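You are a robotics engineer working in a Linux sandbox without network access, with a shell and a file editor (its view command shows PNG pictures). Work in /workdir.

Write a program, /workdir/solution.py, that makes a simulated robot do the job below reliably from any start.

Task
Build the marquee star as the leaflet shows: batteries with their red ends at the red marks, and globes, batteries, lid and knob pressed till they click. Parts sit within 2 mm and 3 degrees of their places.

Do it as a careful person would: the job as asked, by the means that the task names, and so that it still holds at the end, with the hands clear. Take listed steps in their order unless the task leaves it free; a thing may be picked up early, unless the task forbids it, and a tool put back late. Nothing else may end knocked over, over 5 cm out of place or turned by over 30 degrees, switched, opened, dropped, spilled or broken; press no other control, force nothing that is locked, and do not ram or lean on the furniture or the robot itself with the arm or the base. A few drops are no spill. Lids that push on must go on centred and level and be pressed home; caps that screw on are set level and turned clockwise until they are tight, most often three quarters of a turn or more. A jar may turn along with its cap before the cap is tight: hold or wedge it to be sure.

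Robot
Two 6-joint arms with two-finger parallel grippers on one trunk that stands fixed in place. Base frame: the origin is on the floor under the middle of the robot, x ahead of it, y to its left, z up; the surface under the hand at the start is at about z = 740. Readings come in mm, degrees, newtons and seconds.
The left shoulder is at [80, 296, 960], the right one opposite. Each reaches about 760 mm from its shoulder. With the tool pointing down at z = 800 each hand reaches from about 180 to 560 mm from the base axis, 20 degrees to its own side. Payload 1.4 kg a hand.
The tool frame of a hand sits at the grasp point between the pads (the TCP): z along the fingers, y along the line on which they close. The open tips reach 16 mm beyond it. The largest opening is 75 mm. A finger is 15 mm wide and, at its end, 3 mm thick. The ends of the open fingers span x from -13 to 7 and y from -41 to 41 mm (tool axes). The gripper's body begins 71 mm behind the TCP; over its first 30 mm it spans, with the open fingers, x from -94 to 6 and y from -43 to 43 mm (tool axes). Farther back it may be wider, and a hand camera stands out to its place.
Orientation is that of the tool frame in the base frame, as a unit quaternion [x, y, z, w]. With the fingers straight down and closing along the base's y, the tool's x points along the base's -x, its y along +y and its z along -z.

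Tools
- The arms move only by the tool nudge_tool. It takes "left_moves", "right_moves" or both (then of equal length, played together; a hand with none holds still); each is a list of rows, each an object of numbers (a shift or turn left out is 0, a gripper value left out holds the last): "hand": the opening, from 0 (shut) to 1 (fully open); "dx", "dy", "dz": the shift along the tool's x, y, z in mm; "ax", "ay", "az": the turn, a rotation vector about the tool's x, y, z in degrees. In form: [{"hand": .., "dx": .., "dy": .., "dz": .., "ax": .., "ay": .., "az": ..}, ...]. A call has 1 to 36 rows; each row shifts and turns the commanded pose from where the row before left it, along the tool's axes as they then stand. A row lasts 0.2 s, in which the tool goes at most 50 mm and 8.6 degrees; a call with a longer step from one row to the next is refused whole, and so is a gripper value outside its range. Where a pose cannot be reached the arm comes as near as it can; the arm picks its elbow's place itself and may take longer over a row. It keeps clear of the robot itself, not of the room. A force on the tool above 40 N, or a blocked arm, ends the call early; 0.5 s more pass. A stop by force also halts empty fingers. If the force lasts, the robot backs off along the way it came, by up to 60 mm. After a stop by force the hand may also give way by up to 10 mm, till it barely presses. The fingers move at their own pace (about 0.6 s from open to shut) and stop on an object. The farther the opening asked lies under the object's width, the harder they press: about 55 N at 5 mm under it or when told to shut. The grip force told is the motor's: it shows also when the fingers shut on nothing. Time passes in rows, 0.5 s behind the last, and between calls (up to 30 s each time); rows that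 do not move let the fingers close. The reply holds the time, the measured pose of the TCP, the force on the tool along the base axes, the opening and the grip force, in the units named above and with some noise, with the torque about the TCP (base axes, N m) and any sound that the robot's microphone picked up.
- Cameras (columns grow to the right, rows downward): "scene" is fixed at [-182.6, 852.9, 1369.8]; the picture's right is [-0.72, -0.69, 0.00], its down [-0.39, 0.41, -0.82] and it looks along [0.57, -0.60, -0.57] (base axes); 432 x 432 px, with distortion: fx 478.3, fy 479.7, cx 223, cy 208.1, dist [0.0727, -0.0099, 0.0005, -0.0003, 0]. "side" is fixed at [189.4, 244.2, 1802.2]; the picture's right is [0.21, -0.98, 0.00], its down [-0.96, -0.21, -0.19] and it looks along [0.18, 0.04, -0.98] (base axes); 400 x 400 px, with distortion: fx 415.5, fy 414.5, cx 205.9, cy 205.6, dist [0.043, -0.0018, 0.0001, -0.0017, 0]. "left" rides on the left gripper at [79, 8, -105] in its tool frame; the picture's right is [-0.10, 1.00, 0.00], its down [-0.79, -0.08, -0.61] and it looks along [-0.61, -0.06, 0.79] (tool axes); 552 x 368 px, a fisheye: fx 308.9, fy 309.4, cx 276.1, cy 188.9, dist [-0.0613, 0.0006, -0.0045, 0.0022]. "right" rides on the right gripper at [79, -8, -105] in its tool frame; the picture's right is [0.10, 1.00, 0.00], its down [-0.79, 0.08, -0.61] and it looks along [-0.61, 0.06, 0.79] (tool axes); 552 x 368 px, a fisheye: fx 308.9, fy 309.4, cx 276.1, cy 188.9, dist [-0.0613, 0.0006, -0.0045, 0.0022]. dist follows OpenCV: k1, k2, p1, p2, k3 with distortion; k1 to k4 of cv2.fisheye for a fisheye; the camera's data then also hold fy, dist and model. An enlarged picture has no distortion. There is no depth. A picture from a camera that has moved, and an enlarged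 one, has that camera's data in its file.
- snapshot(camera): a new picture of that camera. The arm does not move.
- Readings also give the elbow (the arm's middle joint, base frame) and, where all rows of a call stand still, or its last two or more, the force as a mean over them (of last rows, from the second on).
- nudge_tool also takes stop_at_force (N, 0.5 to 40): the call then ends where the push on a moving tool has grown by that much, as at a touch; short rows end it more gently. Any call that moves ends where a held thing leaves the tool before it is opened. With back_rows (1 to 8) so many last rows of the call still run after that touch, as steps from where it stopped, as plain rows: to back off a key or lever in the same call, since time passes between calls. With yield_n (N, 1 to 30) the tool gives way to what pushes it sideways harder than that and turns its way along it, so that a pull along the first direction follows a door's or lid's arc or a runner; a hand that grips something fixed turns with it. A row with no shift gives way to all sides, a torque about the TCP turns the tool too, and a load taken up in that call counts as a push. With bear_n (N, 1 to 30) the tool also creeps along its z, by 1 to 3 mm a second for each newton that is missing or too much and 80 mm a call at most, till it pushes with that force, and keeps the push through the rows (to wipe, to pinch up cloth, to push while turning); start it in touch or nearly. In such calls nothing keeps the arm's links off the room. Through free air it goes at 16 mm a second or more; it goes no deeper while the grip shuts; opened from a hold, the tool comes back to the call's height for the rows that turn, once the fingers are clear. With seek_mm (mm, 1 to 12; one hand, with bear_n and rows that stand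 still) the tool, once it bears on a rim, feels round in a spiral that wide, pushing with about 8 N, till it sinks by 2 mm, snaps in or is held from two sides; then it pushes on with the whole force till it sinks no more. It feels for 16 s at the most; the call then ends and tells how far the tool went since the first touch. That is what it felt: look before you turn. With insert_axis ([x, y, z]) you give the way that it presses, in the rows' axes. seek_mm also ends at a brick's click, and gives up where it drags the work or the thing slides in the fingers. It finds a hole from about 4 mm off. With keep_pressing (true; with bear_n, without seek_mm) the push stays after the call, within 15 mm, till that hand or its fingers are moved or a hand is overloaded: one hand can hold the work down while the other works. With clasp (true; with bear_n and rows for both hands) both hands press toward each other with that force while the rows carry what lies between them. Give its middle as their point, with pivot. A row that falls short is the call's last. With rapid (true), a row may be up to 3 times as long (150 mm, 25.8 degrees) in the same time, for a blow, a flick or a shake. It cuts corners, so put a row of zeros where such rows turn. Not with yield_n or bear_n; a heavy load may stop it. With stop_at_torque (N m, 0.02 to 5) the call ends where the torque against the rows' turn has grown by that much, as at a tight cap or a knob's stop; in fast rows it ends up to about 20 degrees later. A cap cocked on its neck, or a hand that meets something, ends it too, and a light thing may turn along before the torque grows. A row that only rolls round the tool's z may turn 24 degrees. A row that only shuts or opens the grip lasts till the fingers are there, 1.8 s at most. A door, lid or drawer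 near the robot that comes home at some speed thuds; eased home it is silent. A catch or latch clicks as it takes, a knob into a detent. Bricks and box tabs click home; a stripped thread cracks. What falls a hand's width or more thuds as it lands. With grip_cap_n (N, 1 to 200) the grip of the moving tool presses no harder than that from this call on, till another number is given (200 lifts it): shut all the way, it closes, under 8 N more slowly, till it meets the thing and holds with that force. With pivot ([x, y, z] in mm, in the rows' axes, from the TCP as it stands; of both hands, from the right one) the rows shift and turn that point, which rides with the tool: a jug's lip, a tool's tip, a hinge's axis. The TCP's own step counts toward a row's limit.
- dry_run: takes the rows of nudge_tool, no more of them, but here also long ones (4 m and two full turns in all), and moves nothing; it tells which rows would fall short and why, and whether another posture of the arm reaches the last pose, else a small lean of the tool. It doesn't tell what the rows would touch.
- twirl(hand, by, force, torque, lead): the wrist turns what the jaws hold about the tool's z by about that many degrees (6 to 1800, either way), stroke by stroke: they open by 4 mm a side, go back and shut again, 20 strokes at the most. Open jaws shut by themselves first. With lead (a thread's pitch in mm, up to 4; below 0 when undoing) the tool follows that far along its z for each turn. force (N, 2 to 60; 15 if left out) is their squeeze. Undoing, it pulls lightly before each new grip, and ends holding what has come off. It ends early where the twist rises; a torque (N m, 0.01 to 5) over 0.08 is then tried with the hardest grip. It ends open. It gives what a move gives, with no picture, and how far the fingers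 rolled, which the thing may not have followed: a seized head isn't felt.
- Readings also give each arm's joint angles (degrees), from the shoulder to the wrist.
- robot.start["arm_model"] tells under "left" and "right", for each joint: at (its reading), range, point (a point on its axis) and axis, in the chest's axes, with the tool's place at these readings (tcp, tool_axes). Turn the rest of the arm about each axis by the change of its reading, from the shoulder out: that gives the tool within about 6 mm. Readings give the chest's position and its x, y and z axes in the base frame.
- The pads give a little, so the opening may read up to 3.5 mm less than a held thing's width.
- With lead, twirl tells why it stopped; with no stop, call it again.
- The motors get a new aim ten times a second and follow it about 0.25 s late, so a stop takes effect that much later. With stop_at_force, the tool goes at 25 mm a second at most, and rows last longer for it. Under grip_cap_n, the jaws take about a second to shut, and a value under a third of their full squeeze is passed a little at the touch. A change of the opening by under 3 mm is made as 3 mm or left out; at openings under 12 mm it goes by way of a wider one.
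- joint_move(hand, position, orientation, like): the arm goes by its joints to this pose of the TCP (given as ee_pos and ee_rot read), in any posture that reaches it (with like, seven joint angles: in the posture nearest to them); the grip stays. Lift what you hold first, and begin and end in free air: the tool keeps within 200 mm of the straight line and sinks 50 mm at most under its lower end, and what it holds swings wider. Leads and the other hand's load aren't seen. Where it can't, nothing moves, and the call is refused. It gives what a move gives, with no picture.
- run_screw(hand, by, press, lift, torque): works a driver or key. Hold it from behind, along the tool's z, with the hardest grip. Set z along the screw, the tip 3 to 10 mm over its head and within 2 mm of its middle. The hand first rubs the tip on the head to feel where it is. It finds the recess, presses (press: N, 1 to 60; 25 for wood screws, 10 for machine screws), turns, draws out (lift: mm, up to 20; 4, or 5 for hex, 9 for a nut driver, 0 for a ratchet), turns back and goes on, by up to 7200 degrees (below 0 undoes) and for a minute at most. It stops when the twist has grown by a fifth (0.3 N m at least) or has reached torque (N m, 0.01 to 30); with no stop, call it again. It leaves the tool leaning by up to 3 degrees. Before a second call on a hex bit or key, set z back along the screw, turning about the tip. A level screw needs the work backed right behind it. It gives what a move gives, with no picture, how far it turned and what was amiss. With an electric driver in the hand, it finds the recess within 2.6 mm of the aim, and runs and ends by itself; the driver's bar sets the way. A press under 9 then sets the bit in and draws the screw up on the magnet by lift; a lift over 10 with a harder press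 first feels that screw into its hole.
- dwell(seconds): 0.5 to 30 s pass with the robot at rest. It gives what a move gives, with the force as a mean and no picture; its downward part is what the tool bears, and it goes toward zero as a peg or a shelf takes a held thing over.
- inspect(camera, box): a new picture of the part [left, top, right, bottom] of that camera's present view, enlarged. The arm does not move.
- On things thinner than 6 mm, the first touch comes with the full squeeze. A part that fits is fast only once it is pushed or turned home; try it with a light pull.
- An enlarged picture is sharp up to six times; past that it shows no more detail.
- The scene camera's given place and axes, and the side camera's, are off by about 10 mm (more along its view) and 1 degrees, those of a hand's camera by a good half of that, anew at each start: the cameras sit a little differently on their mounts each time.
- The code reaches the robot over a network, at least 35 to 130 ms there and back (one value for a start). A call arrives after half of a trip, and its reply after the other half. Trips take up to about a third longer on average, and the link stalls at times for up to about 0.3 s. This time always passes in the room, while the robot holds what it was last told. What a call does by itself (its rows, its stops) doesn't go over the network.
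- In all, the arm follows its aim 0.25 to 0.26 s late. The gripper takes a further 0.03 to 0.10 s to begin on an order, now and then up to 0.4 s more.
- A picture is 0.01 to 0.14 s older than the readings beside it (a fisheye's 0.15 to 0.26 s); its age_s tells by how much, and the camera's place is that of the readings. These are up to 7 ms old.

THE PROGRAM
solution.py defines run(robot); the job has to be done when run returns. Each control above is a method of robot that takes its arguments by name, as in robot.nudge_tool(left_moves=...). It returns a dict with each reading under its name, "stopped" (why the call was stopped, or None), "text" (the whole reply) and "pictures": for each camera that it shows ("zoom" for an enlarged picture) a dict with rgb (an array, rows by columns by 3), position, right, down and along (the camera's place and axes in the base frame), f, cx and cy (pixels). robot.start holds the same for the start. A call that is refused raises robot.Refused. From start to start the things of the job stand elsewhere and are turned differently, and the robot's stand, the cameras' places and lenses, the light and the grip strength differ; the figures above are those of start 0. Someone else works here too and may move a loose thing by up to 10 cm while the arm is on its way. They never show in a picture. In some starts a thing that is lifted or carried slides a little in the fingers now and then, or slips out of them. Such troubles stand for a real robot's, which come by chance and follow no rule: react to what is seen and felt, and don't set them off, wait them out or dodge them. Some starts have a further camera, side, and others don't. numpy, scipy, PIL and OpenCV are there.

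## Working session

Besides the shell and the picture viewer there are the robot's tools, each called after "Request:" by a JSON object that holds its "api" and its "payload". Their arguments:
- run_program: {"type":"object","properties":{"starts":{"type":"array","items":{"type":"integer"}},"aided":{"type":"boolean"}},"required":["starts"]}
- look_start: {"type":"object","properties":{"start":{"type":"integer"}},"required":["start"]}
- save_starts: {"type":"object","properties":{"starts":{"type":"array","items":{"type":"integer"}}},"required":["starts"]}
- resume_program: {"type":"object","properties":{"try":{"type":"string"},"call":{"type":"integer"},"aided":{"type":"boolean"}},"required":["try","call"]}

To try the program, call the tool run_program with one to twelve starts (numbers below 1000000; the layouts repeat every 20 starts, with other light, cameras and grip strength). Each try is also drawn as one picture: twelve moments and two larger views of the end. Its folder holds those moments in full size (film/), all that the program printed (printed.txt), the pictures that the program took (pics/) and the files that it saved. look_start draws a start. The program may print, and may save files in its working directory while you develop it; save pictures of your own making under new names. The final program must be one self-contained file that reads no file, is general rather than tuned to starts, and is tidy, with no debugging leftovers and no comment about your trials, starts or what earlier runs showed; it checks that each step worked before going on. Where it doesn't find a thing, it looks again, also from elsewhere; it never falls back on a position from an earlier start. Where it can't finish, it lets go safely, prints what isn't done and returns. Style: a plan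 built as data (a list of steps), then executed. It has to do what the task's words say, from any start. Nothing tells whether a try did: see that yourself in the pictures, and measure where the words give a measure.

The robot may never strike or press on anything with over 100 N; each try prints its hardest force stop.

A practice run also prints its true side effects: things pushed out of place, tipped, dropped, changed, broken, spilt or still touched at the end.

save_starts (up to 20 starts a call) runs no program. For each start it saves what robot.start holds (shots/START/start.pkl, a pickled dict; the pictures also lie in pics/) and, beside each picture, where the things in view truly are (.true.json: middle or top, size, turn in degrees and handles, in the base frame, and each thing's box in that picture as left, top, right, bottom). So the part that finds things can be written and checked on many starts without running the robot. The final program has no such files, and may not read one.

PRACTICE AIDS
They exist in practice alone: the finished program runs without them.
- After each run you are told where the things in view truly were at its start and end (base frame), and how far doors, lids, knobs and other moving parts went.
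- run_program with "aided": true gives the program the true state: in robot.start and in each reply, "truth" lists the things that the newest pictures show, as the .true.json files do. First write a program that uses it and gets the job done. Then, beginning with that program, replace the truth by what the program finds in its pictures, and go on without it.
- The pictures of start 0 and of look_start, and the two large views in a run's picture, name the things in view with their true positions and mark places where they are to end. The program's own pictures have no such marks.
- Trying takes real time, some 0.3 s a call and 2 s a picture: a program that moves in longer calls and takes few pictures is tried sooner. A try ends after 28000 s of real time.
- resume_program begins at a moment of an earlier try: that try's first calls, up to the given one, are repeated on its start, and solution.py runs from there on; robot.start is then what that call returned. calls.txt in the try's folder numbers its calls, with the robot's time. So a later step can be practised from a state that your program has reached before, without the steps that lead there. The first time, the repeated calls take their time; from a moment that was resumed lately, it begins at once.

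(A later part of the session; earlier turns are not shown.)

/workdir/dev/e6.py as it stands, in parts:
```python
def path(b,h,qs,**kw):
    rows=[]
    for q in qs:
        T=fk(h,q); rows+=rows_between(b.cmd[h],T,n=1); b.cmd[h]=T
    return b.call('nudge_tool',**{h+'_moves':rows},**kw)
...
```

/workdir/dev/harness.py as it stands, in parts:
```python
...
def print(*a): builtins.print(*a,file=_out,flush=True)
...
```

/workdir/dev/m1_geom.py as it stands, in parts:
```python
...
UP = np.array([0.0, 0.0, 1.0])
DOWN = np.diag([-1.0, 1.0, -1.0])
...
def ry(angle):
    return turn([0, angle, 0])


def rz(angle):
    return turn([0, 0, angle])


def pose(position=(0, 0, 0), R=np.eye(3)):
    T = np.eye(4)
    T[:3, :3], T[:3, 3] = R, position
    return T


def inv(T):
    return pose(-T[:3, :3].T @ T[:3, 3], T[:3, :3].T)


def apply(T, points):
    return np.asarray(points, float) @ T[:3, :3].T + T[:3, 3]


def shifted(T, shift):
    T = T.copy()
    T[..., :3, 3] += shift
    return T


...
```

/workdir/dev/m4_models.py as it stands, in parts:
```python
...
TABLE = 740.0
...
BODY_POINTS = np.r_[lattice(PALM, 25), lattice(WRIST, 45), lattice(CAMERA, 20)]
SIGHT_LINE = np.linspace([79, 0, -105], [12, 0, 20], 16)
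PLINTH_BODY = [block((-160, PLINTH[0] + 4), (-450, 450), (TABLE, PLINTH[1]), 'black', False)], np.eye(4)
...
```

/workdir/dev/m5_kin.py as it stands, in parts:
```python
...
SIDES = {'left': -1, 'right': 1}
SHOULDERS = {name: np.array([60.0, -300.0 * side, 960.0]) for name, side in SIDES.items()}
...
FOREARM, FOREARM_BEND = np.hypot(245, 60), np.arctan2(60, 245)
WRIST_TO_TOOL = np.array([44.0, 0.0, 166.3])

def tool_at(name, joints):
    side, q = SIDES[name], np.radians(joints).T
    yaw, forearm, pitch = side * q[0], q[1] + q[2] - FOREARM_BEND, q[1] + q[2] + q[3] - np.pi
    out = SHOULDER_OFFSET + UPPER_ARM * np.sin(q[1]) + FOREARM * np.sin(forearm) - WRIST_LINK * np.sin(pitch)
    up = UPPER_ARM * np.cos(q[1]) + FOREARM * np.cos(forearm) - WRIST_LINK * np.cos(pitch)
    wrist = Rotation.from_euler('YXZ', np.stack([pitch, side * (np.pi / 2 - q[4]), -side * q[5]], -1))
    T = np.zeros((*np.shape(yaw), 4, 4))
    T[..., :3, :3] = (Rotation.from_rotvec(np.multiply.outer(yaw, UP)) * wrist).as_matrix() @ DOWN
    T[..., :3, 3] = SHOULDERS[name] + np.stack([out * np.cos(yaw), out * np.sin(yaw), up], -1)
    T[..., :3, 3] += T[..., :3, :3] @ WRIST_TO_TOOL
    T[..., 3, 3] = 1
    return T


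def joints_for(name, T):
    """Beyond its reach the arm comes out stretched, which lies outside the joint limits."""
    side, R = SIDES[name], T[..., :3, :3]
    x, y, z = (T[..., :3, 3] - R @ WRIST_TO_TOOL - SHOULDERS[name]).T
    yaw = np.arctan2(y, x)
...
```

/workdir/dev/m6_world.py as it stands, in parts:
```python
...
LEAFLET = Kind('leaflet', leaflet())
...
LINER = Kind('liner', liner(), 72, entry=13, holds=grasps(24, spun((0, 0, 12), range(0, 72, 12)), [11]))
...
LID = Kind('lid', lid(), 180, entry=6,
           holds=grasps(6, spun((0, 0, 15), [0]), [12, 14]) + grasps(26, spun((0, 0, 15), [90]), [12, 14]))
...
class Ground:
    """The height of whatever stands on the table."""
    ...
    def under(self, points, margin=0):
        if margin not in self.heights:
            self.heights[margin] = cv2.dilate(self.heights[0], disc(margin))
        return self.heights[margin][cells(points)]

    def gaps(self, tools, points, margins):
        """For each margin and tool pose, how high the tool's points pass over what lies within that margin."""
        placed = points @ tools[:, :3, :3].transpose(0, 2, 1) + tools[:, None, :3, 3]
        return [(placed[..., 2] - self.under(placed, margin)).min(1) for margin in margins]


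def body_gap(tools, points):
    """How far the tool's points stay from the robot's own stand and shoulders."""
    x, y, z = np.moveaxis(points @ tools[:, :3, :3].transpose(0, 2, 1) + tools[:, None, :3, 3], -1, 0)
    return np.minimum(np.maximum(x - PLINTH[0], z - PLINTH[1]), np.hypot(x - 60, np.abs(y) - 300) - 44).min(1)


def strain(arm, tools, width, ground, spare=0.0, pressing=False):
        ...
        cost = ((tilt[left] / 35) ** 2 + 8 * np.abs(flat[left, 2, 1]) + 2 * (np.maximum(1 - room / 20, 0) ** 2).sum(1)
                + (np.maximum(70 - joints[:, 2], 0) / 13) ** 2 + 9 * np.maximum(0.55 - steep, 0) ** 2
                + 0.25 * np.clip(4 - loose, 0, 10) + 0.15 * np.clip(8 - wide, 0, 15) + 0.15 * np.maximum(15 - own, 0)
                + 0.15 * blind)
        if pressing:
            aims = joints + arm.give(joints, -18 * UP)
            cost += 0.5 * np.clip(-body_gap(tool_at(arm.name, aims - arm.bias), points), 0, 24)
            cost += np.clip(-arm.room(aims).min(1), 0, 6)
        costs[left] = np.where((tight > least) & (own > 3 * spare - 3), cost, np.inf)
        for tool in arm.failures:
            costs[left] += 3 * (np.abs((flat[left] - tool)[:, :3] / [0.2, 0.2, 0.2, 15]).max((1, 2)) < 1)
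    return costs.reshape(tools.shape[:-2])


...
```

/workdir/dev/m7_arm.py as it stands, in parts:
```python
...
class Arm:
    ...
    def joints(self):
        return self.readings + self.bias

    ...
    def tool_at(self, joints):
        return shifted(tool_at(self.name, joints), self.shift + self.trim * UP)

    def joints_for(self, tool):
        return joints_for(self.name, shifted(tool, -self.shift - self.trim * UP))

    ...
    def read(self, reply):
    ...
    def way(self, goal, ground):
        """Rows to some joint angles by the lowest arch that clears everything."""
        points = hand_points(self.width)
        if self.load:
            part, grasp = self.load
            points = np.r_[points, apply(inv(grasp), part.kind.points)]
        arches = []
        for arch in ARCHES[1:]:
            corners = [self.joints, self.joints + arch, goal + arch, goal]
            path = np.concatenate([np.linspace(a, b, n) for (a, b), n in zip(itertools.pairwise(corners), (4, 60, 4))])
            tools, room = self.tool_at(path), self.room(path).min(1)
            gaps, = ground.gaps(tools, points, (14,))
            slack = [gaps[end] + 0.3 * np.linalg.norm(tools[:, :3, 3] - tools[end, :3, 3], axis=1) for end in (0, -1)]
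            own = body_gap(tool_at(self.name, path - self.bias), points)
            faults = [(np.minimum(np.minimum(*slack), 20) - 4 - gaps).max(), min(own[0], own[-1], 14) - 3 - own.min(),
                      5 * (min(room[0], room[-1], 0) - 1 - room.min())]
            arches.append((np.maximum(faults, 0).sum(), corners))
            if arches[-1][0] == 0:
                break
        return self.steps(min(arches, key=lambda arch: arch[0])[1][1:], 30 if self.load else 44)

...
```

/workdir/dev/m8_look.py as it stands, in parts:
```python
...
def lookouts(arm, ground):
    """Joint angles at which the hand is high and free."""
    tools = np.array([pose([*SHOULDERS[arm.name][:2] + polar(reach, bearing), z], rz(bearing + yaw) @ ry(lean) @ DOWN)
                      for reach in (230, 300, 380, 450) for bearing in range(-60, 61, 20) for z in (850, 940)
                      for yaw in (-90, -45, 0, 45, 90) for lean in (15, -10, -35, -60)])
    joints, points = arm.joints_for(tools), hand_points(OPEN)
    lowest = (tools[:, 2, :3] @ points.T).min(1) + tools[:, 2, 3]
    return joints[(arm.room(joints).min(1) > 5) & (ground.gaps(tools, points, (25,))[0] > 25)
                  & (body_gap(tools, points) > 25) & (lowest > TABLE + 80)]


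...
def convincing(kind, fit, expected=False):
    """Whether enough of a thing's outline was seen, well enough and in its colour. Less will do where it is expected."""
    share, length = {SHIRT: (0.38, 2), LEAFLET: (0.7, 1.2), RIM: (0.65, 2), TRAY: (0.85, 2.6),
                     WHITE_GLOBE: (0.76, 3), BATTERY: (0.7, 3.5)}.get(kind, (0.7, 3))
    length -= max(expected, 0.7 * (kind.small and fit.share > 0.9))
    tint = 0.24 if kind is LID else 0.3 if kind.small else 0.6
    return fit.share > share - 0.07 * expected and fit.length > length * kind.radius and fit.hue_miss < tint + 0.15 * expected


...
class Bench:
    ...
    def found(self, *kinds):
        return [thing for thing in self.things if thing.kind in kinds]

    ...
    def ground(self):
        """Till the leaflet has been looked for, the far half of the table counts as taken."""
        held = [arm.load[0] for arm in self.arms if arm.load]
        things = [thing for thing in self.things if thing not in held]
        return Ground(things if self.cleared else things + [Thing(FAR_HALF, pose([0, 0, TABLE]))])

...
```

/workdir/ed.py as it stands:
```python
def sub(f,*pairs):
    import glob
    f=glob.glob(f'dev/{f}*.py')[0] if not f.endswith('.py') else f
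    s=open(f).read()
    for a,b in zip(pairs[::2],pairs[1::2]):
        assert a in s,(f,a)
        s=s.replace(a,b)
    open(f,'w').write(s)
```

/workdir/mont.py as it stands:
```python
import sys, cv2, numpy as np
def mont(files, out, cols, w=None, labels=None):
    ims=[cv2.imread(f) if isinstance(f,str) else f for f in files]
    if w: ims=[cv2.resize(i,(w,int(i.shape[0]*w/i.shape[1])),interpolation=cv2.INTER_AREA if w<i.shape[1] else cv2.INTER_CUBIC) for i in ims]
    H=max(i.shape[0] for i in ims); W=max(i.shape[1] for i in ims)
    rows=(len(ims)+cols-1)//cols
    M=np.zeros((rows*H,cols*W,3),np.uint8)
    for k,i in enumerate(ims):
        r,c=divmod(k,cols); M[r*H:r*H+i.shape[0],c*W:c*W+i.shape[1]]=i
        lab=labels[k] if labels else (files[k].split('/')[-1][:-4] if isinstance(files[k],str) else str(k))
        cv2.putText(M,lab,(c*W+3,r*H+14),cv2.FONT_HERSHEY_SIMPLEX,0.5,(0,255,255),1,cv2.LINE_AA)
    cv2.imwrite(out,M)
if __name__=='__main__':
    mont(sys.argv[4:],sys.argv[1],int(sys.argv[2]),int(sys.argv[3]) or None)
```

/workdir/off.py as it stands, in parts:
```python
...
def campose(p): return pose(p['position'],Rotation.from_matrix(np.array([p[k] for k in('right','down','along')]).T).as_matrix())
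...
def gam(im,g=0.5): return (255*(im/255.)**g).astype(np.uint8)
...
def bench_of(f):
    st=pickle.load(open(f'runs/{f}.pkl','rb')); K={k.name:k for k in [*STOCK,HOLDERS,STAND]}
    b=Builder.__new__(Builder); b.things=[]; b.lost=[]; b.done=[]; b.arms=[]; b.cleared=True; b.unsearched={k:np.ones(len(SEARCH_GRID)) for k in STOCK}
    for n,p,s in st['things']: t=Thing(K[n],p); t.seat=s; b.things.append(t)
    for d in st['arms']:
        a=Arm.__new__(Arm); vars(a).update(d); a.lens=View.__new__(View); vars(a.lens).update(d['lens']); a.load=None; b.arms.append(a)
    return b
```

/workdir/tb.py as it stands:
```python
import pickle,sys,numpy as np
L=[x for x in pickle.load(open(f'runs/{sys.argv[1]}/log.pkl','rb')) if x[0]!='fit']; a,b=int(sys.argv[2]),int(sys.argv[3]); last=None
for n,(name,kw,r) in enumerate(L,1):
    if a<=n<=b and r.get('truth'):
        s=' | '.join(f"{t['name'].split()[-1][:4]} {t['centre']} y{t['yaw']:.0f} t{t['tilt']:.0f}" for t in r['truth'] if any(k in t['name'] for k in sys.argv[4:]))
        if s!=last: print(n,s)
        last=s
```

```bash
cd /workdir && for r in 032_start21 032_start29 032_start41 032_start57 032_start76; do grep -B3 -A4 "globe is not where" runs/$r/out.txt | cut -c1-190; echo; done; sed -n '1,/CHECKPOINT c0/p' runs/032_start53/out.txt | grep -v "board from\|calibration\|fingertips\|neck" | cut -c1-170
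```

```text
 144  327.6 LEG white globe at the top: left cost 0.1 last True w 24.6 take [374.63  -6.49 769.55] z [ 0.09  0.   -1.  ] put [403.85 150.34 783.39] z [ 0.02  0.07 -1.  ]
 147  358.4 neck -3.0 tilt 3 bearing 171 upright -4.6 rival -12.7
 147  358.4 sight white globe share 0.24 length 83 off [  6.06   8.27   2.45   0.     0.   171.  ] at [381.74   1.77 760.05] axis [0. 0. 1.] error -2.4 hue 0.05 [f069]
white globe at the top: the white globe is not where it was
 149  358.4 neck 0.0 tilt 87 bearing 114 upright -8.3 rival -2.4
 149  358.4 confirm white globe False share 0.51 length 80 hue 0.44 at [ 538.68 -414.86  752.91] [f070]
 150  358.4 neck 0.0 tilt 87 bearing 114 upright -7.8 rival -1.1
 150  358.4 confirm white globe False share 0.57 length 83 hue 0.42 at [ 536.83 -413.34  753.63] [f071]

 188  454.8 LEG pink globe on the right: right cost 10.1 last False w 24.6 take [480.61 -99.3  770.15] z [ 0.16 -0.02 -0.99] put [474.   -95.11 769.89] z [ 0.    0.26 -0.97]
 191  471.4 neck -14.8 tilt 150 bearing 0 upright -35.1 rival -22.6
 191  471.4 sight pink globe share 0.10 length 76 off [-4.19  1.6  21.77 -5.22 53.95 -3.39] at [ 504.61 -100.21  760.19] axis [ 0.5   0.   -0.87] error -1.9 hue 0.57 [f071]
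pink globe on the right: the pink globe is not where it was
 193  471.4 neck 10.6 tilt 90 bearing 3 upright -4.2 rival -0.9
 193  471.4 confirm pink globe True share 1.00 length 93 hue 0.04 at [ 438.45 -137.68  755.6 ] [f072]
 193  471.4 LEG white globe at the lower left: right cost 7.9 last False w 24.6 take [ 456.69 -191.74  767.49] z [ 0.32  0.56 -0.77] put [ 355.2  -134.78  773.43] z [-0.1   0.56 -0.82]
 195  492.9 neck 9.7 tilt 90 bearing 240 upright -15.2 rival -12.1

 215  514.5 LEG white globe at the lower left: right cost 7.2 last False w 24.6 take [ 401.68 -143.37  767.49] z [ 0.56  0.32 -0.77] put [308.56 -68.04 773.43] z [ 0.29 -0.5  -0.82]
 217  536.6 neck 0.2 tilt 87 bearing 210 upright -16.9 rival -12.4
 217  536.6 sight white globe share 0.34 length 81 off [ -4.48 -16.38   3.1   -0.    -3.     0.  ] at [ 397.49 -126.88  762.78] axis [-0.86 -0.5   0.05] error -4.5 hue 0.03 [f090]
white globe at the lower left: the white globe is not where it was
 219  536.6 neck 7.8 tilt 90 bearing 216 upright -1.9 rival 4.4
 219  536.6 confirm white globe True share 0.95 length 84 hue 0.17 at [ 373.41 -110.48  756.39] [f091]
 219  536.6 LEG white globe at the lower right: right cost 7.1 last False w 24.6 take [ 365.2  -117.61  767.49] z [ 0.52  0.38 -0.77] put [308.56 -68.04 773.43] z [ 0.29 -0.5  -0.82]
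 221  559.2 neck 8.4 tilt 90 bearing 216 upright -12.1 rival -2.3

 278  702.5 LEG white globe at the lower left: left cost 15.7 last False w 24.6 take [454.6   90.63 769.77] z [ 0.16 -0.25 -0.96] put [421.96  62.1  769.4 ] z [-0.16 -0.34 -0.93]
 280  713.4 neck -0.1 tilt 105 bearing 0 upright -34.2 rival -7.1
 280  713.4 sight white globe share 0.42 length 57 off [ -1.47  -8.18  11.37 -23.62   8.87  -4.38] at [463.61  75.52 758.57] axis [ 0.97  0.   -0.26] error -6.3 hue 0.16 [f094]
white globe at the lower left: the white globe is not where it was
 282  719.2 look from left [417.23 169.73 850.87] for ['white globe']
 284  719.2 neck 13.3 tilt 87 bearing 222 upright -4.8 rival 4.0
 284  719.2 confirm white globe True share 0.97 length 97 hue 0.15 at [ 529.11 -114.34  753.81] [f095]
 284  719.2 LEG white globe at the lower right: right cost 7.0 last False w 24.6 take [ 524.3  -121.67  761.22] z [ 0.5   0.45 -0.74] put [345.44 -61.96 773.43] z [-0.29  0.5  -0.82]

 192  482.5 LEG pink globe on the right: right cost 9.9 last False w 24.6 take [ 376.76 -114.85  767.29] z [-0.05 -0.01 -1.  ] put [ 342.  -104.   767.3] z [ 0. -0. -1.]
 195  498.4 neck -16.4 tilt 12 bearing 192 upright -31.5 rival -23.0
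 195  498.4 sight pink globe share 0.07 length 61 off [  -1.82   -7.07   19.73  129.05   -3.38 -122.46] at [ 396.95 -118.82  759.09] axis [0. 0. 1.] error 4.5 hue 0.55 [f075]
pink globe on the right: the pink globe is not where it was
 197  502.9 look from right [351.35 -56.53 847.16] for ['pink globe']
 199  502.9 neck 25.5 tilt 93 bearing 330 upright 12.4 rival 13.8
 199  502.9 confirm pink globe True share 0.89 length 87 hue 0.03 at [ 427.93 -171.36  761.61] [f076]
 199  502.9 LEG white globe at the lower left: right cost 10.9 last False w 24.6 take [406.02 -20.2  767.29] z [-0.05  0.01 -1.  ] put [384.  -26.  767.3] z [-0.  0. -1.]

   2    0.0 confirm backboard True share 0.94 length 1311 hue 0.03 at [372.44 211.23 731.16] [f001]
  35   98.7 look from left [443.11 298.86 946.09] for ['leaflet']
  37   98.7 confirm leaflet True share 1.00 length 633 hue 0.07 at [591.75 192.88 741.91] [f019]
  38  101.8 look from left [362.08 301.06 851.98] for ['tray']
  40  101.8 confirm tray True share 0.97 length 628 hue 0.17 at [ 394.54 -128.67  737.36] [f020]
  42  110.1 look from right [350.63 -58.35 854.76] for ['tray']
  45  119.2 look from left [402.02 585.69 852.04] for ['tray']
  47  119.2 confirm tray True share 1.00 length 663 hue 0.25 at [359.68 486.28 741.48] [f021]
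  48  122.0 look from left [350.9  545.81 846.06] for ['liner', 'rim', 'battery', 'lid', 'pink globe', 'white globe', 'knob']
  50  122.0 confirm liner True share 0.89 length 421 hue 0.12 at [354.87 456.34 772.63] [f022]
  51  122.0 confirm rim True share 0.77 length 638 hue 0.30 at [367.29 503.11 746.68] [f023]
  52  122.0 confirm battery False share 0.40 length 125 hue 0.12 at [209.7  471.2  754.51] [f024]
  53  122.0 confirm battery False share 0.36 length 120 hue 0.11 at [205.79 463.39 747.58] [f025]
  54  122.0 confirm lid False share 0.80 length 109 hue 0.35 at [253.1  236.29 747.33] [f026]
  55  122.0 confirm lid False share 0.65 length 96 hue 0.26 at [168.06 156.04 739.56] [f027]
  56  122.0 confirm lid False share 0.62 length 97 hue 0.28 at [168.22 157.33 739.79] [f028]
  57  122.0 confirm white globe False share 0.21 length 69 hue 0.18 at [215.07 230.32 749.72] [f029]
  58  122.0 confirm white globe False share 0.32 length 84 hue 0.06 at [241.77 386.76 756.89] [f030]
  59  122.0 confirm white globe False share 0.19 length 70 hue 0.17 at [216.58 203.39 751.82] [f031]
  61  142.3 look from right [ 418.19 -167.3   848.6 ] for ['battery', 'lid', 'pink globe', 'white globe', 'knob']
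  63  142.3 confirm battery True share 0.98 length 130 hue 0.10 at [382.45 -72.57 758.65] [f032]
  64  142.3 confirm lid False share 0.84 length 128 hue 0.09 at [ 315.89 -186.44  745.17] [f033]
  65  142.3 confirm lid False share 0.58 length 188 hue 0.50 at [490.65 -40.36 745.14] [f034]
  66  142.3 confirm lid False share 0.54 length 130 hue 0.49 at [459.79 -39.96 745.42] [f035]
  67  142.3 confirm pink globe True share 0.99 length 51 hue 0.05 at [ 434.86 -225.6   759.63] [f036]
  68  142.3 confirm pink globe False share 0.28 length 77 hue 0.49 at [ 377.7  -197.39  756.72] [f037]
  69  142.3 confirm white globe True share 1.00 length 92 hue 0.08 at [506.63 -64.67 757.24] [f038]
  70  142.3 confirm white globe False share 0.37 length 88 hue 0.19 at [ 487.15 -463.52  756.41] [f039]
  71  142.3 confirm white globe False share 0.46 length 78 hue 0.17 at [ 476.64 -436.35  752.  ] [f040]
  72  142.3 confirm white globe False share 0.45 length 88 hue 0.25 at [ 493.32 -530.55  751.48] [f041]
  73  142.3 confirm knob True share 1.00 length 40 hue 0.09 at [ 380.76 -196.43  744.05] [f042]
  75  160.7 look from left [341.11 405.03 851.27] for ['battery', 'lid', 'pink globe', 'white globe']
  77  160.7 confirm battery False share 0.44 length 128 hue 0.09 at [212.7  409.04 753.37] [f043]
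  78  160.7 confirm battery False share 0.36 length 122 hue 0.14 at [216.38 251.99 755.62] [f044]
  79  160.7 confirm battery False share 0.45 length 130 hue 0.08 at [211.17 395.62 750.73] [f045]
  80  160.7 confirm lid False share 0.59 length 121 hue 0.32 at [167.68 332.96 740.13] [f046]
  81  160.7 confirm lid False share 0.04 length 76 hue 0.03 at [393.77 387.17 746.08] [f047]
  82  160.7 confirm lid False share 0.57 length 118 hue 0.36 at [166.78 390.88 739.94] [f048]
  83  160.7 confirm white globe False share 0.30 length 76 hue 0.06 at [386.17 370.57 757.24] [f049]
  84  160.7 confirm white globe False share 0.48 length 93 hue 0.03 at [495.9  748.14 755.9 ] [f050]
  85  174.3 look from left [282.48 -91.39 854.54] for ['battery', 'lid', 'pink globe', 'white globe']
  87  174.3 confirm battery True share 0.99 length 135 hue 0.07 at [338.8  -73.45 764.78] [f051]
  88  174.3 confirm battery True share 0.96 length 135 hue 0.11 at [295.93 -72.24 762.33] [f052]
  89  174.3 confirm lid True share 0.81 length 254 hue 0.00 at [ 315.3  -188.31  750.81] [f053]
  90  174.3 confirm pink globe False share 0.17 length 74 hue 0.50 at [236.54 160.08 765.64] [f054]
  91  174.3 confirm pink globe False share 0.39 length 78 hue 0.53 at [250.05 182.64 768.37] [f055]
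  92  174.3 confirm pink globe False share 0.28 length 78 hue 0.49 at [234.19 187.17 765.51] [f056]
  93  174.3 confirm white globe False share 0.46 length 90 hue 0.05 at [231.91 137.43 753.66] [f057]
  94  174.3 confirm white globe False share 0.50 length 80 hue 0.39 at [ 527.08 -372.43  748.87] [f058]
  95  174.3 confirm white globe False share 0.48 length 79 hue 0.33 at [ 533.94 -368.36  752.62] [f059]
  96  191.6 look from left [403.46  10.55 851.97] for ['pink globe', 'white globe']
  98  191.6 confirm pink globe True share 0.92 length 92 hue 0.04 at [ 491.41 -103.53  761.84] [f060]
  99  191.6 confirm white globe True share 0.97 length 91 hue 0.16 at [ 544.27 -158.74  757.39] [f061]
 100  191.6 confirm white globe False share 0.56 length 81 hue 0.33 at [ 542.09 -374.85  751.17] [f062]
 101  191.6 confirm white globe False share 0.58 length 80 hue 0.34 at [ 537.45 -371.    753.27] [f063]
 102  191.6 confirm white globe False share 0.61 length 81 hue 0.39 at [ 518.14 -375.41  751.25] [f064]
 104  207.9 look from right [ 435.23 -300.77  849.24] for ['white globe']
 106  207.9 confirm white globe False share 0.49 length 93 hue 0.21 at [736.03 -89.04 757.14] [f065]
 107  207.9 confirm white globe False share 0.40 length 88 hue 0.17 at [837.61 -68.06 752.48] [f066]
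 108  207.9 confirm white globe False share 0.43 length 88 hue 0.17 at [838.93 -67.24 751.09] [f067]
 110  218.4 look from left [346.57 544.52 854.52] for ['white globe']
 112  218.4 confirm white globe False share 0.49 length 93 hue 0.09 at [732.93 436.43 750.95] [f068]
 113  218.4 confirm white globe False share 0.45 length 94 hue 0.08 at [729.35 436.67 751.9 ] [f069]
 114  218.4 confirm white globe False share 0.27 length 96 hue 0.07 at [235.08 587.99 757.59] [f070]
 115  224.1 look from left [342.89 198.37 850.73] for ['white globe']
 117  224.1 confirm white globe False share 0.44 length 47 hue 0.06 at [ 311.56 -221.68  755.95] [f071]
 118  224.1 confirm white globe False share 0.40 length 50 hue 0.06 at [ 321.81 -220.53  756.35] [f072]
 119  224.1 confirm white globe False share 0.41 length 68 hue 0.05 at [ 398.93 -220.81  754.88] [f073]
 121  233.6 look from right [ 344.45 -194.54  858.08] for ['white globe']
 123  233.6 confirm white globe True share 0.96 length 95 hue 0.07 at [438.25 -43.36 756.6 ] [f074]
 124  238.0 look from right [ 482.82 -150.9   850.94] for ['shirt']
 126  239.2 CHECKPOINT c0
```

```bash
cd /workdir && grep -l "leant" runs/0[12]*/out.txt runs/03*/out.txt; grep -h "leant" runs/0[12]*/out.txt runs/03*/out.txt | cut -c1-200; cat > pb7.py <<'EOF'
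exec(open('off.py').read())
L=[l for l in pickle.load(open('runs/032_start16/log.pkl','rb')) if l[0]!='fit']
b=bench_of('032_start16/c3'); a=b.arms[0]; a.trim=0
print(b.found(LEAFLET)[0].place)
for i in (149,150,151,152,153):
    r=L[i][2]; a.read(r); q=a.joints; T=a.tool
    print(i+1,q,T[:3,3],T[:3,0],T[:3,2],'elbow',r['left_elbow'],'wrist',apply(T,-WRIST_TO_TOOL), r['text'].split('\n')[0][:80])
    pitch=np.radians(q[1]+q[2]+q[3]-180); yaw=-np.radians(q[0]); W=apply(T,-WRIST_TO_TOOL)
    print('   j4 at',W+74*np.array([np.sin(pitch)*np.cos(yaw),np.sin(pitch)*np.sin(yaw),np.cos(pitch)]))
EOF
python3 pb7.py; python3 tb.py 032_start21 140 152 white | cut -c1-200
```

```text
runs/032_start16/out.txt
 152  376.9 REPLY the left forearm leant on something, up to 5 N
[[ -0.02   1.     0.   544.97]
 [ -1.    -0.02  -0.   175.61]
 [ -0.     0.     1.   740.  ]
 [  0.     0.     0.     1.  ]]
150 [16.79 59.45 76.57 59.5  58.31 62.12] [423.63  81.43 773.2 ] [-0.53 -0.63  0.57] [-0.37 -0.44 -0.82] elbow [298.9, 230.9, 1091.9] wrist [508.41 181.66 884.36] time_s: 373.7
   j4 at [527.36 175.94 955.67]
151 [16.8  60.27 75.68 59.4  58.31 62.21] [426.12  80.62 769.96] [-0.53 -0.63  0.57] [-0.37 -0.44 -0.82] elbow [300.0, 230.0, 1089.0] wrist [510.56 180.97 881.28] time_s: 375.3
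   j4 at [529.32 175.31 952.63]
152 [16.82 60.77 74.66 58.6  58.31 62.32] [432.4   78.51 768.33] [-0.54 -0.62  0.56] [-0.35 -0.44 -0.83] elbow [302.1, 229.9, 1087.0] wrist [514.34 179.64 880.79] time_s: 376.9
   j4 at [531.51 174.45 952.59]
153 [16.83 60.78 74.68 58.61 58.51 62.42] [432.31  78.91 767.82] [-0.54 -0.63  0.56] [-0.35 -0.44 -0.83] elbow [301.0, 230.1, 1086.9] wrist [514.24 179.63 880.67] time_s: 378.7
   j4 at [531.46 174.42 952.45]
154 [16.89 56.39 74.62 63.92 58.63 62.51] [428.62  79.84 802.92] [-0.53 -0.63  0.57] [-0.36 -0.43 -0.83] elbow [292.1, 232.0, 1104.0] wrist [512.22 179.76 915.26] time_s: 381.3
   j4 at [530.45 174.23 986.76]
140 glob [377.0, -10.0, 756.0] y56 t14 | glob [426.0, -255.0, 758.0] y151 t93 | glob [411.0, -135.0, 758.0] y-60 t90
141 glob [372.0, -6.0, 755.0] y55 t0 | glob [426.0, -255.0, 758.0] y151 t93 | glob [411.0, -135.0, 758.0] y-60 t90
146 glob [443.0, -34.0, 755.0] y60 t0 | glob [426.0, -255.0, 758.0] y151 t93 | glob [411.0, -135.0, 758.0] y-60 t90
```

View /workdir/runs/032_start16/film.png

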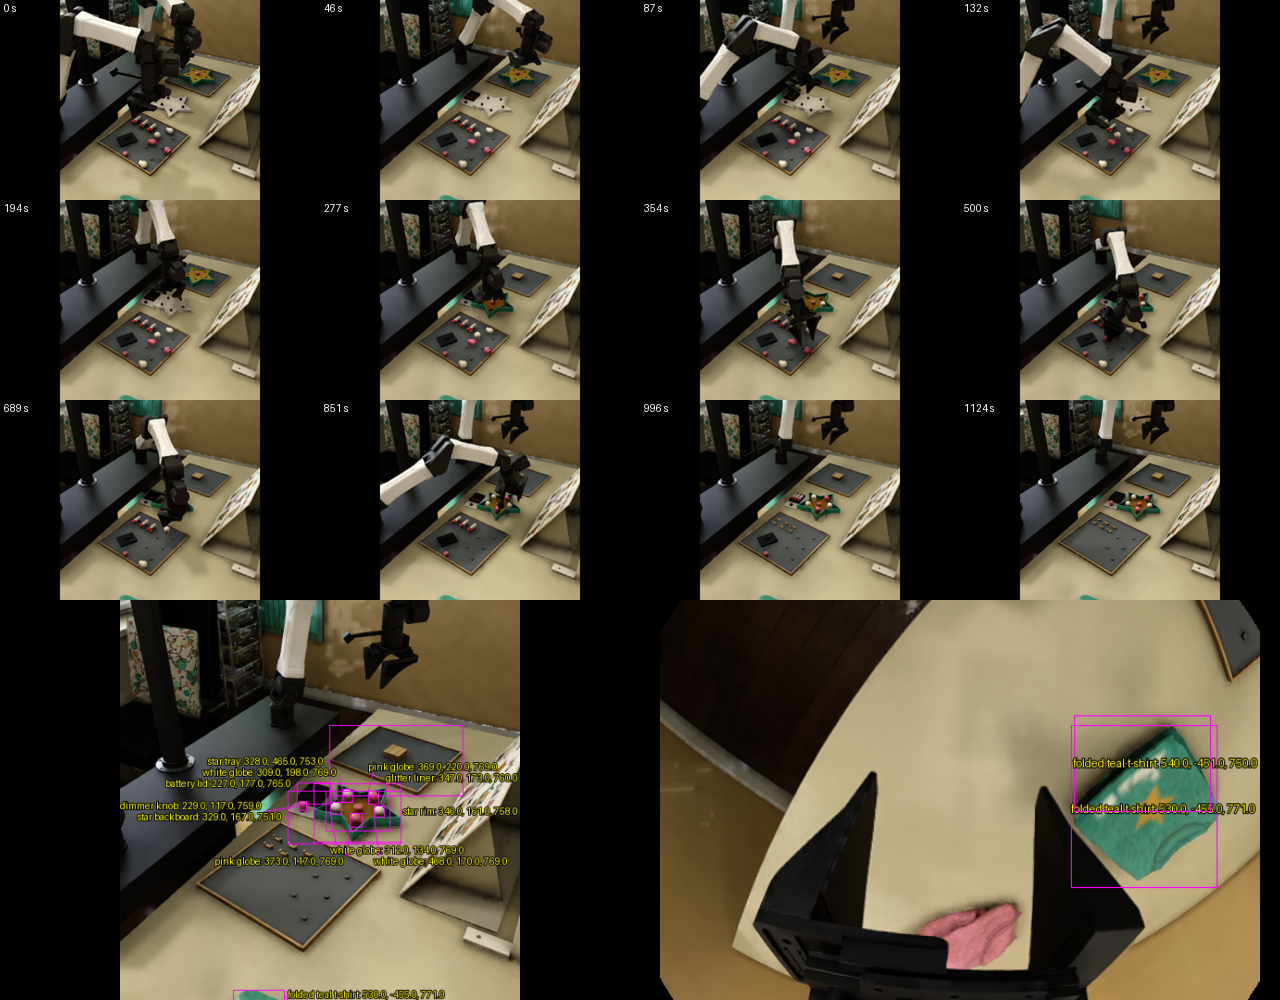

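```bash
cd /workdir && ls runs/032_start16/film | head -30; cat > pb8.py <<'EOF'
exec(open('off.py').read())
ims=[]
for s in (16,0,21,3):
    if not os.path.exists(f'shots/{s}/start.pkl'): continue
    S=pickle.load(open(f'shots/{s}/start.pkl','rb')); p=S['pictures']['scene']; cam=campose(p); k=3
    im=cv2.resize(gam(p['rgb'],0.55)[:,:,::-1],None,fx=k,fy=k,interpolation=cv2.INTER_CUBIC)
    K=np.array([[p['f'],0,p['cx']],[0,p.get('fy',p['f']),p['cy']],[0,0,1.]])
    for h in ('left','right'):
        q=np.delete(S[h+'_joint angles'],2); T=tool_at(h,q); W=apply(T,-WRIST_TO_TOOL); F=pose(W,rz(SIDES[h]*q[0])@ry(q[1:4].sum()-180))
        for P,c in (([(x,0,0) for x in range(0,121,20)],(0,255,0)),([(100,y,z) for y in(-30,30) for z in(-30,30)],(0,0,255)),([(0,0,74)],(255,0,0))):
            u=cv2.projectPoints(apply(inv(cam)@F,P),np.zeros(3),np.zeros(3),K,np.array(p['dist']))[0][:,0]
            for x in u: cv2.circle(im,tuple(np.int32((x+.5)*k)),3,c,-1)
    ims.append(im[:800])
cv2.imwrite('v/a.png',np.vstack([np.hstack([cv2.resize(i,(900,556)) for i in ims[j:j+2]]) for j in (0,2) if len(ims)>j+1]))
EOF
python3 pb8.py
```

```text
00_0s.png
01_46s.png
02_87s.png
03_132s.png
04_194s.png
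05_277s.png
06_354s.png
07_500s.png
08_689s.png
09_851s.png
10_996s.png
11_1124s.png
```

View /workdir/v/a.png

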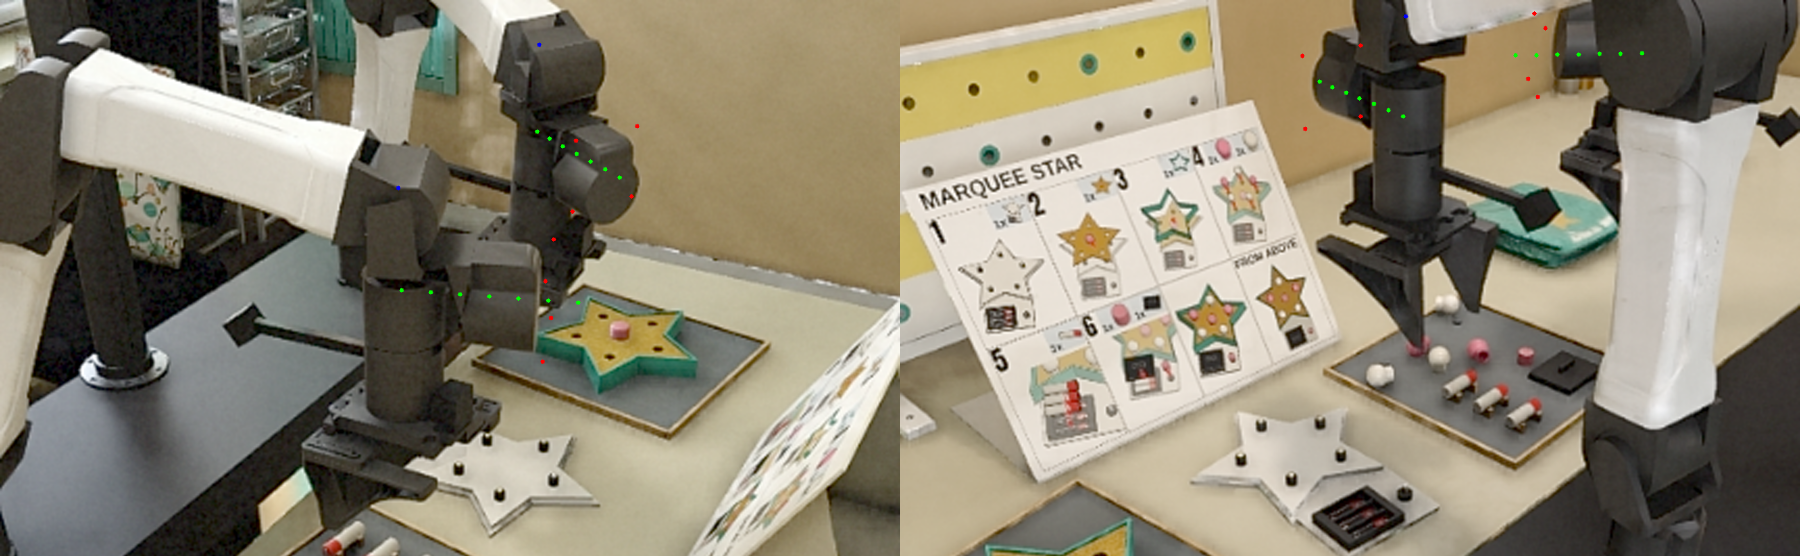

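```bash
cd /workdir && python3 - <<'EOF'
exec(open('ed.py').read())
sub('m5','''def tool_at(name, joints):
    side, q = SIDES[name], np.radians(joints).T
    yaw, forearm, pitch = side * q[0], q[1] + q[2] - FOREARM_BEND, q[1] + q[2] + q[3] - np.pi
''','''def wrist_at(name, joints):
    """The pose of the link that carries the last two joints, with x pointing outward."""
    q = np.radians(joints).T
    yaw, forearm, pitch = SIDES[name] * q[0], q[1] + q[2] - FOREARM_BEND, q[1] + q[2] + q[3] - np.pi
''','''    wrist = Rotation.from_euler('YXZ', np.stack([pitch, side * (np.pi / 2 - q[4]), -side * q[5]], -1))
    T = np.zeros((*np.shape(yaw), 4, 4))
    T[..., :3, :3] = (Rotation.from_rotvec(np.multiply.outer(yaw, UP)) * wrist).as_matrix() @ DOWN
    T[..., :3, 3] = SHOULDERS[name] + np.stack([out * np.cos(yaw), out * np.sin(yaw), up], -1)
    T[..., :3, 3] += T[..., :3, :3] @ WRIST_TO_TOOL
    T[..., 3, 3] = 1
    return T
''','''    T = np.zeros((*np.shape(yaw), 4, 4))
    T[..., :3, :3] = Rotation.from_euler('ZY', np.stack([yaw, pitch], -1)).as_matrix()
    T[..., :3, 3] = SHOULDERS[name] + np.stack([out * np.cos(yaw), out * np.sin(yaw), up], -1)
    T[..., 3, 3] = 1
    return T


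def tool_at(name, joints):
    T, bend = wrist_at(name, joints), SIDES[name] * ([90, 0] - joints[..., 4:])
    T[..., :3, :3] = T[..., :3, :3] @ Rotation.from_euler('XZ', bend, degrees=True).as_matrix() @ DOWN
    return shifted(T, T[..., :3, :3] @ WRIST_TO_TOOL)
''')
sub('m4','''SIGHT_LINE =''','''KNUCKLE = np.array([(100, y, -30) for y in (-30, 0, 30)])      # a motor that stands out from the wrist, in its frame
SIGHT_LINE =''')
sub('m6','''        placed = points @ tools[:, :3, :3].transpose(0, 2, 1) + tools[:, None, :3, 3]
        return [(placed[..., 2] - self.under(placed, margin)).min(1) for margin in margins]
''','''        placed = carried(tools, points)
        return [(placed[..., 2] - self.under(placed, margin)).min(1) for margin in margins]

    def wrist_gap(self, arm, joints):
        return self.gaps(wrist_at(arm.name, joints), KNUCKLE, (8,))[0]


def carried(frames, points):
    return points @ frames[:, :3, :3].transpose(0, 2, 1) + frames[:, None, :3, 3]
''','''np.moveaxis(points @ tools[:, :3, :3].transpose(0, 2, 1) + tools[:, None, :3, 3], -1, 0)''','''np.moveaxis(carried(tools, points), -1, 0)''',
'''        costs[left] = np.where((tight > least) & (own > 3 * spare - 3), cost, np.inf)
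''','''        clear = (tight > least) & (own > 3 * spare - 3) & (ground.wrist_gap(arm, joints) > 5 + 10 * spare)
        costs[left] = np.where(clear, cost, np.inf)
''')
sub('m7','''            gaps, = ground.gaps(tools, points, (14,))
''','''            gaps = np.minimum(ground.gaps(tools, points, (14,))[0], ground.wrist_gap(self, path))
''')
sub('m8','''                  & (body_gap(tools, points) > 25) & (lowest > TABLE + 80)]''','''                  & (ground.wrist_gap(arm, joints) > 50) & (body_gap(tools, points) > 25) & (lowest > TABLE + 80)]''',
'''    tint = 0.24 if kind is LID else 0.3 if kind.small else 0.6
''','''    tint = {LID: 0.24, LINER: 1.1}.get(kind, 0.3 if kind.small else 0.6)
''')
EOF
cat > pb7.py <<'EOF'
exec(open('off.py').read())
L=[l for l in pickle.load(open('runs/032_start16/log.pkl','rb')) if l[0]!='fit']
b=bench_of('032_start16/c3'); a=b.arms[0]; a.trim=0; g=b.ground()
for i in (149,150,151,152,153):
    r=L[i][2]; a.read(r); q=a.joints; T=a.tool
    print(i+1,q,T[:3,3],g.wrist_gap(a,q[None]), joints_for('left',tool_at('left',q))-q)
for run in sorted(glob.glob('runs/032*')):
    b=bench_of(run[5:]+'/c0'); g=Ground(b.found(LEAFLET)); out=[]
    for i,(n,kw,r) in enumerate(l for l in pickle.load(open(run+'/log.pkl','rb')) if l[0]!='fit'):
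        if n=='nudge_tool':
            for a in b.arms:
                a.trim=0; a.read(r); out.append((round(g.wrist_gap(a,a.joints[None])[0]),i+1))
    print(run,sorted(out)[:6],[len(lookouts(a,b.ground())) for a in b.arms])
EOF
python3 pb7.py
```

```text
150 [16.79 59.45 76.57 59.5  58.31 62.12] [423.63  81.43 773.2 ] [17.36] [ 0.  0.  0.  0. -0.  0.]
151 [16.8  60.27 75.68 59.4  58.31 62.21] [426.12  80.62 769.96] [8.55] [ 0.  0. -0.  0. -0.  0.]
152 [16.82 60.77 74.66 58.6  58.31 62.32] [432.4   78.51 768.33] [0.17] [-0.  0.  0. -0.  0. -0.]
153 [16.83 60.78 74.68 58.61 58.51 62.42] [432.31  78.91 767.82] [1.96] [ 0.  0. -0.  0.  0. -0.]
154 [16.89 56.39 74.62 63.92 58.63 62.51] [428.62  79.84 802.92] [39.21] [-0.  0. -0.  0.  0. -0.]
runs/032_start16 [(0, 152), (2, 153), (9, 151), (17, 150), (39, 154), (39, 155)] [625, 700]
runs/032_start21 [(83, 244), (84, 245), (85, 288), (86, 243), (86, 287), (88, 286)] [715, 668]
runs/032_start29 [(101, 155), (103, 156), (103, 157), (107, 205), (107, 258), (108, 259)] [706, 694]
runs/032_start33 [(32, 249), (34, 248), (35, 246), (38, 247), (68, 244), (71, 243)] [632, 673]
runs/032_start37 [(86, 314), (86, 315), (98, 233), (100, 336), (103, 232), (104, 231)] [696, 644]
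runs/032_start41 [(82, 230), (83, 231), (85, 229), (89, 228), (112, 146), (113, 147)] [697, 667]
runs/032_start45 [(60, 169), (65, 168), (68, 167), (73, 166), (73, 309), (75, 308)] [673, 643]
runs/032_start53 [(73, 294), (76, 293), (77, 292), (78, 355), (79, 356), (80, 291)] [630, 675]
runs/032_start57 [(-43, 351), (-42, 352), (-40, 350), (-35, 349), (-2, 347), (0, 353)] [696, 644]
runs/032_start76 [(98, 280), (102, 228), (102, 279), (105, 330), (106, 227), (107, 278)] [617, 693]
```

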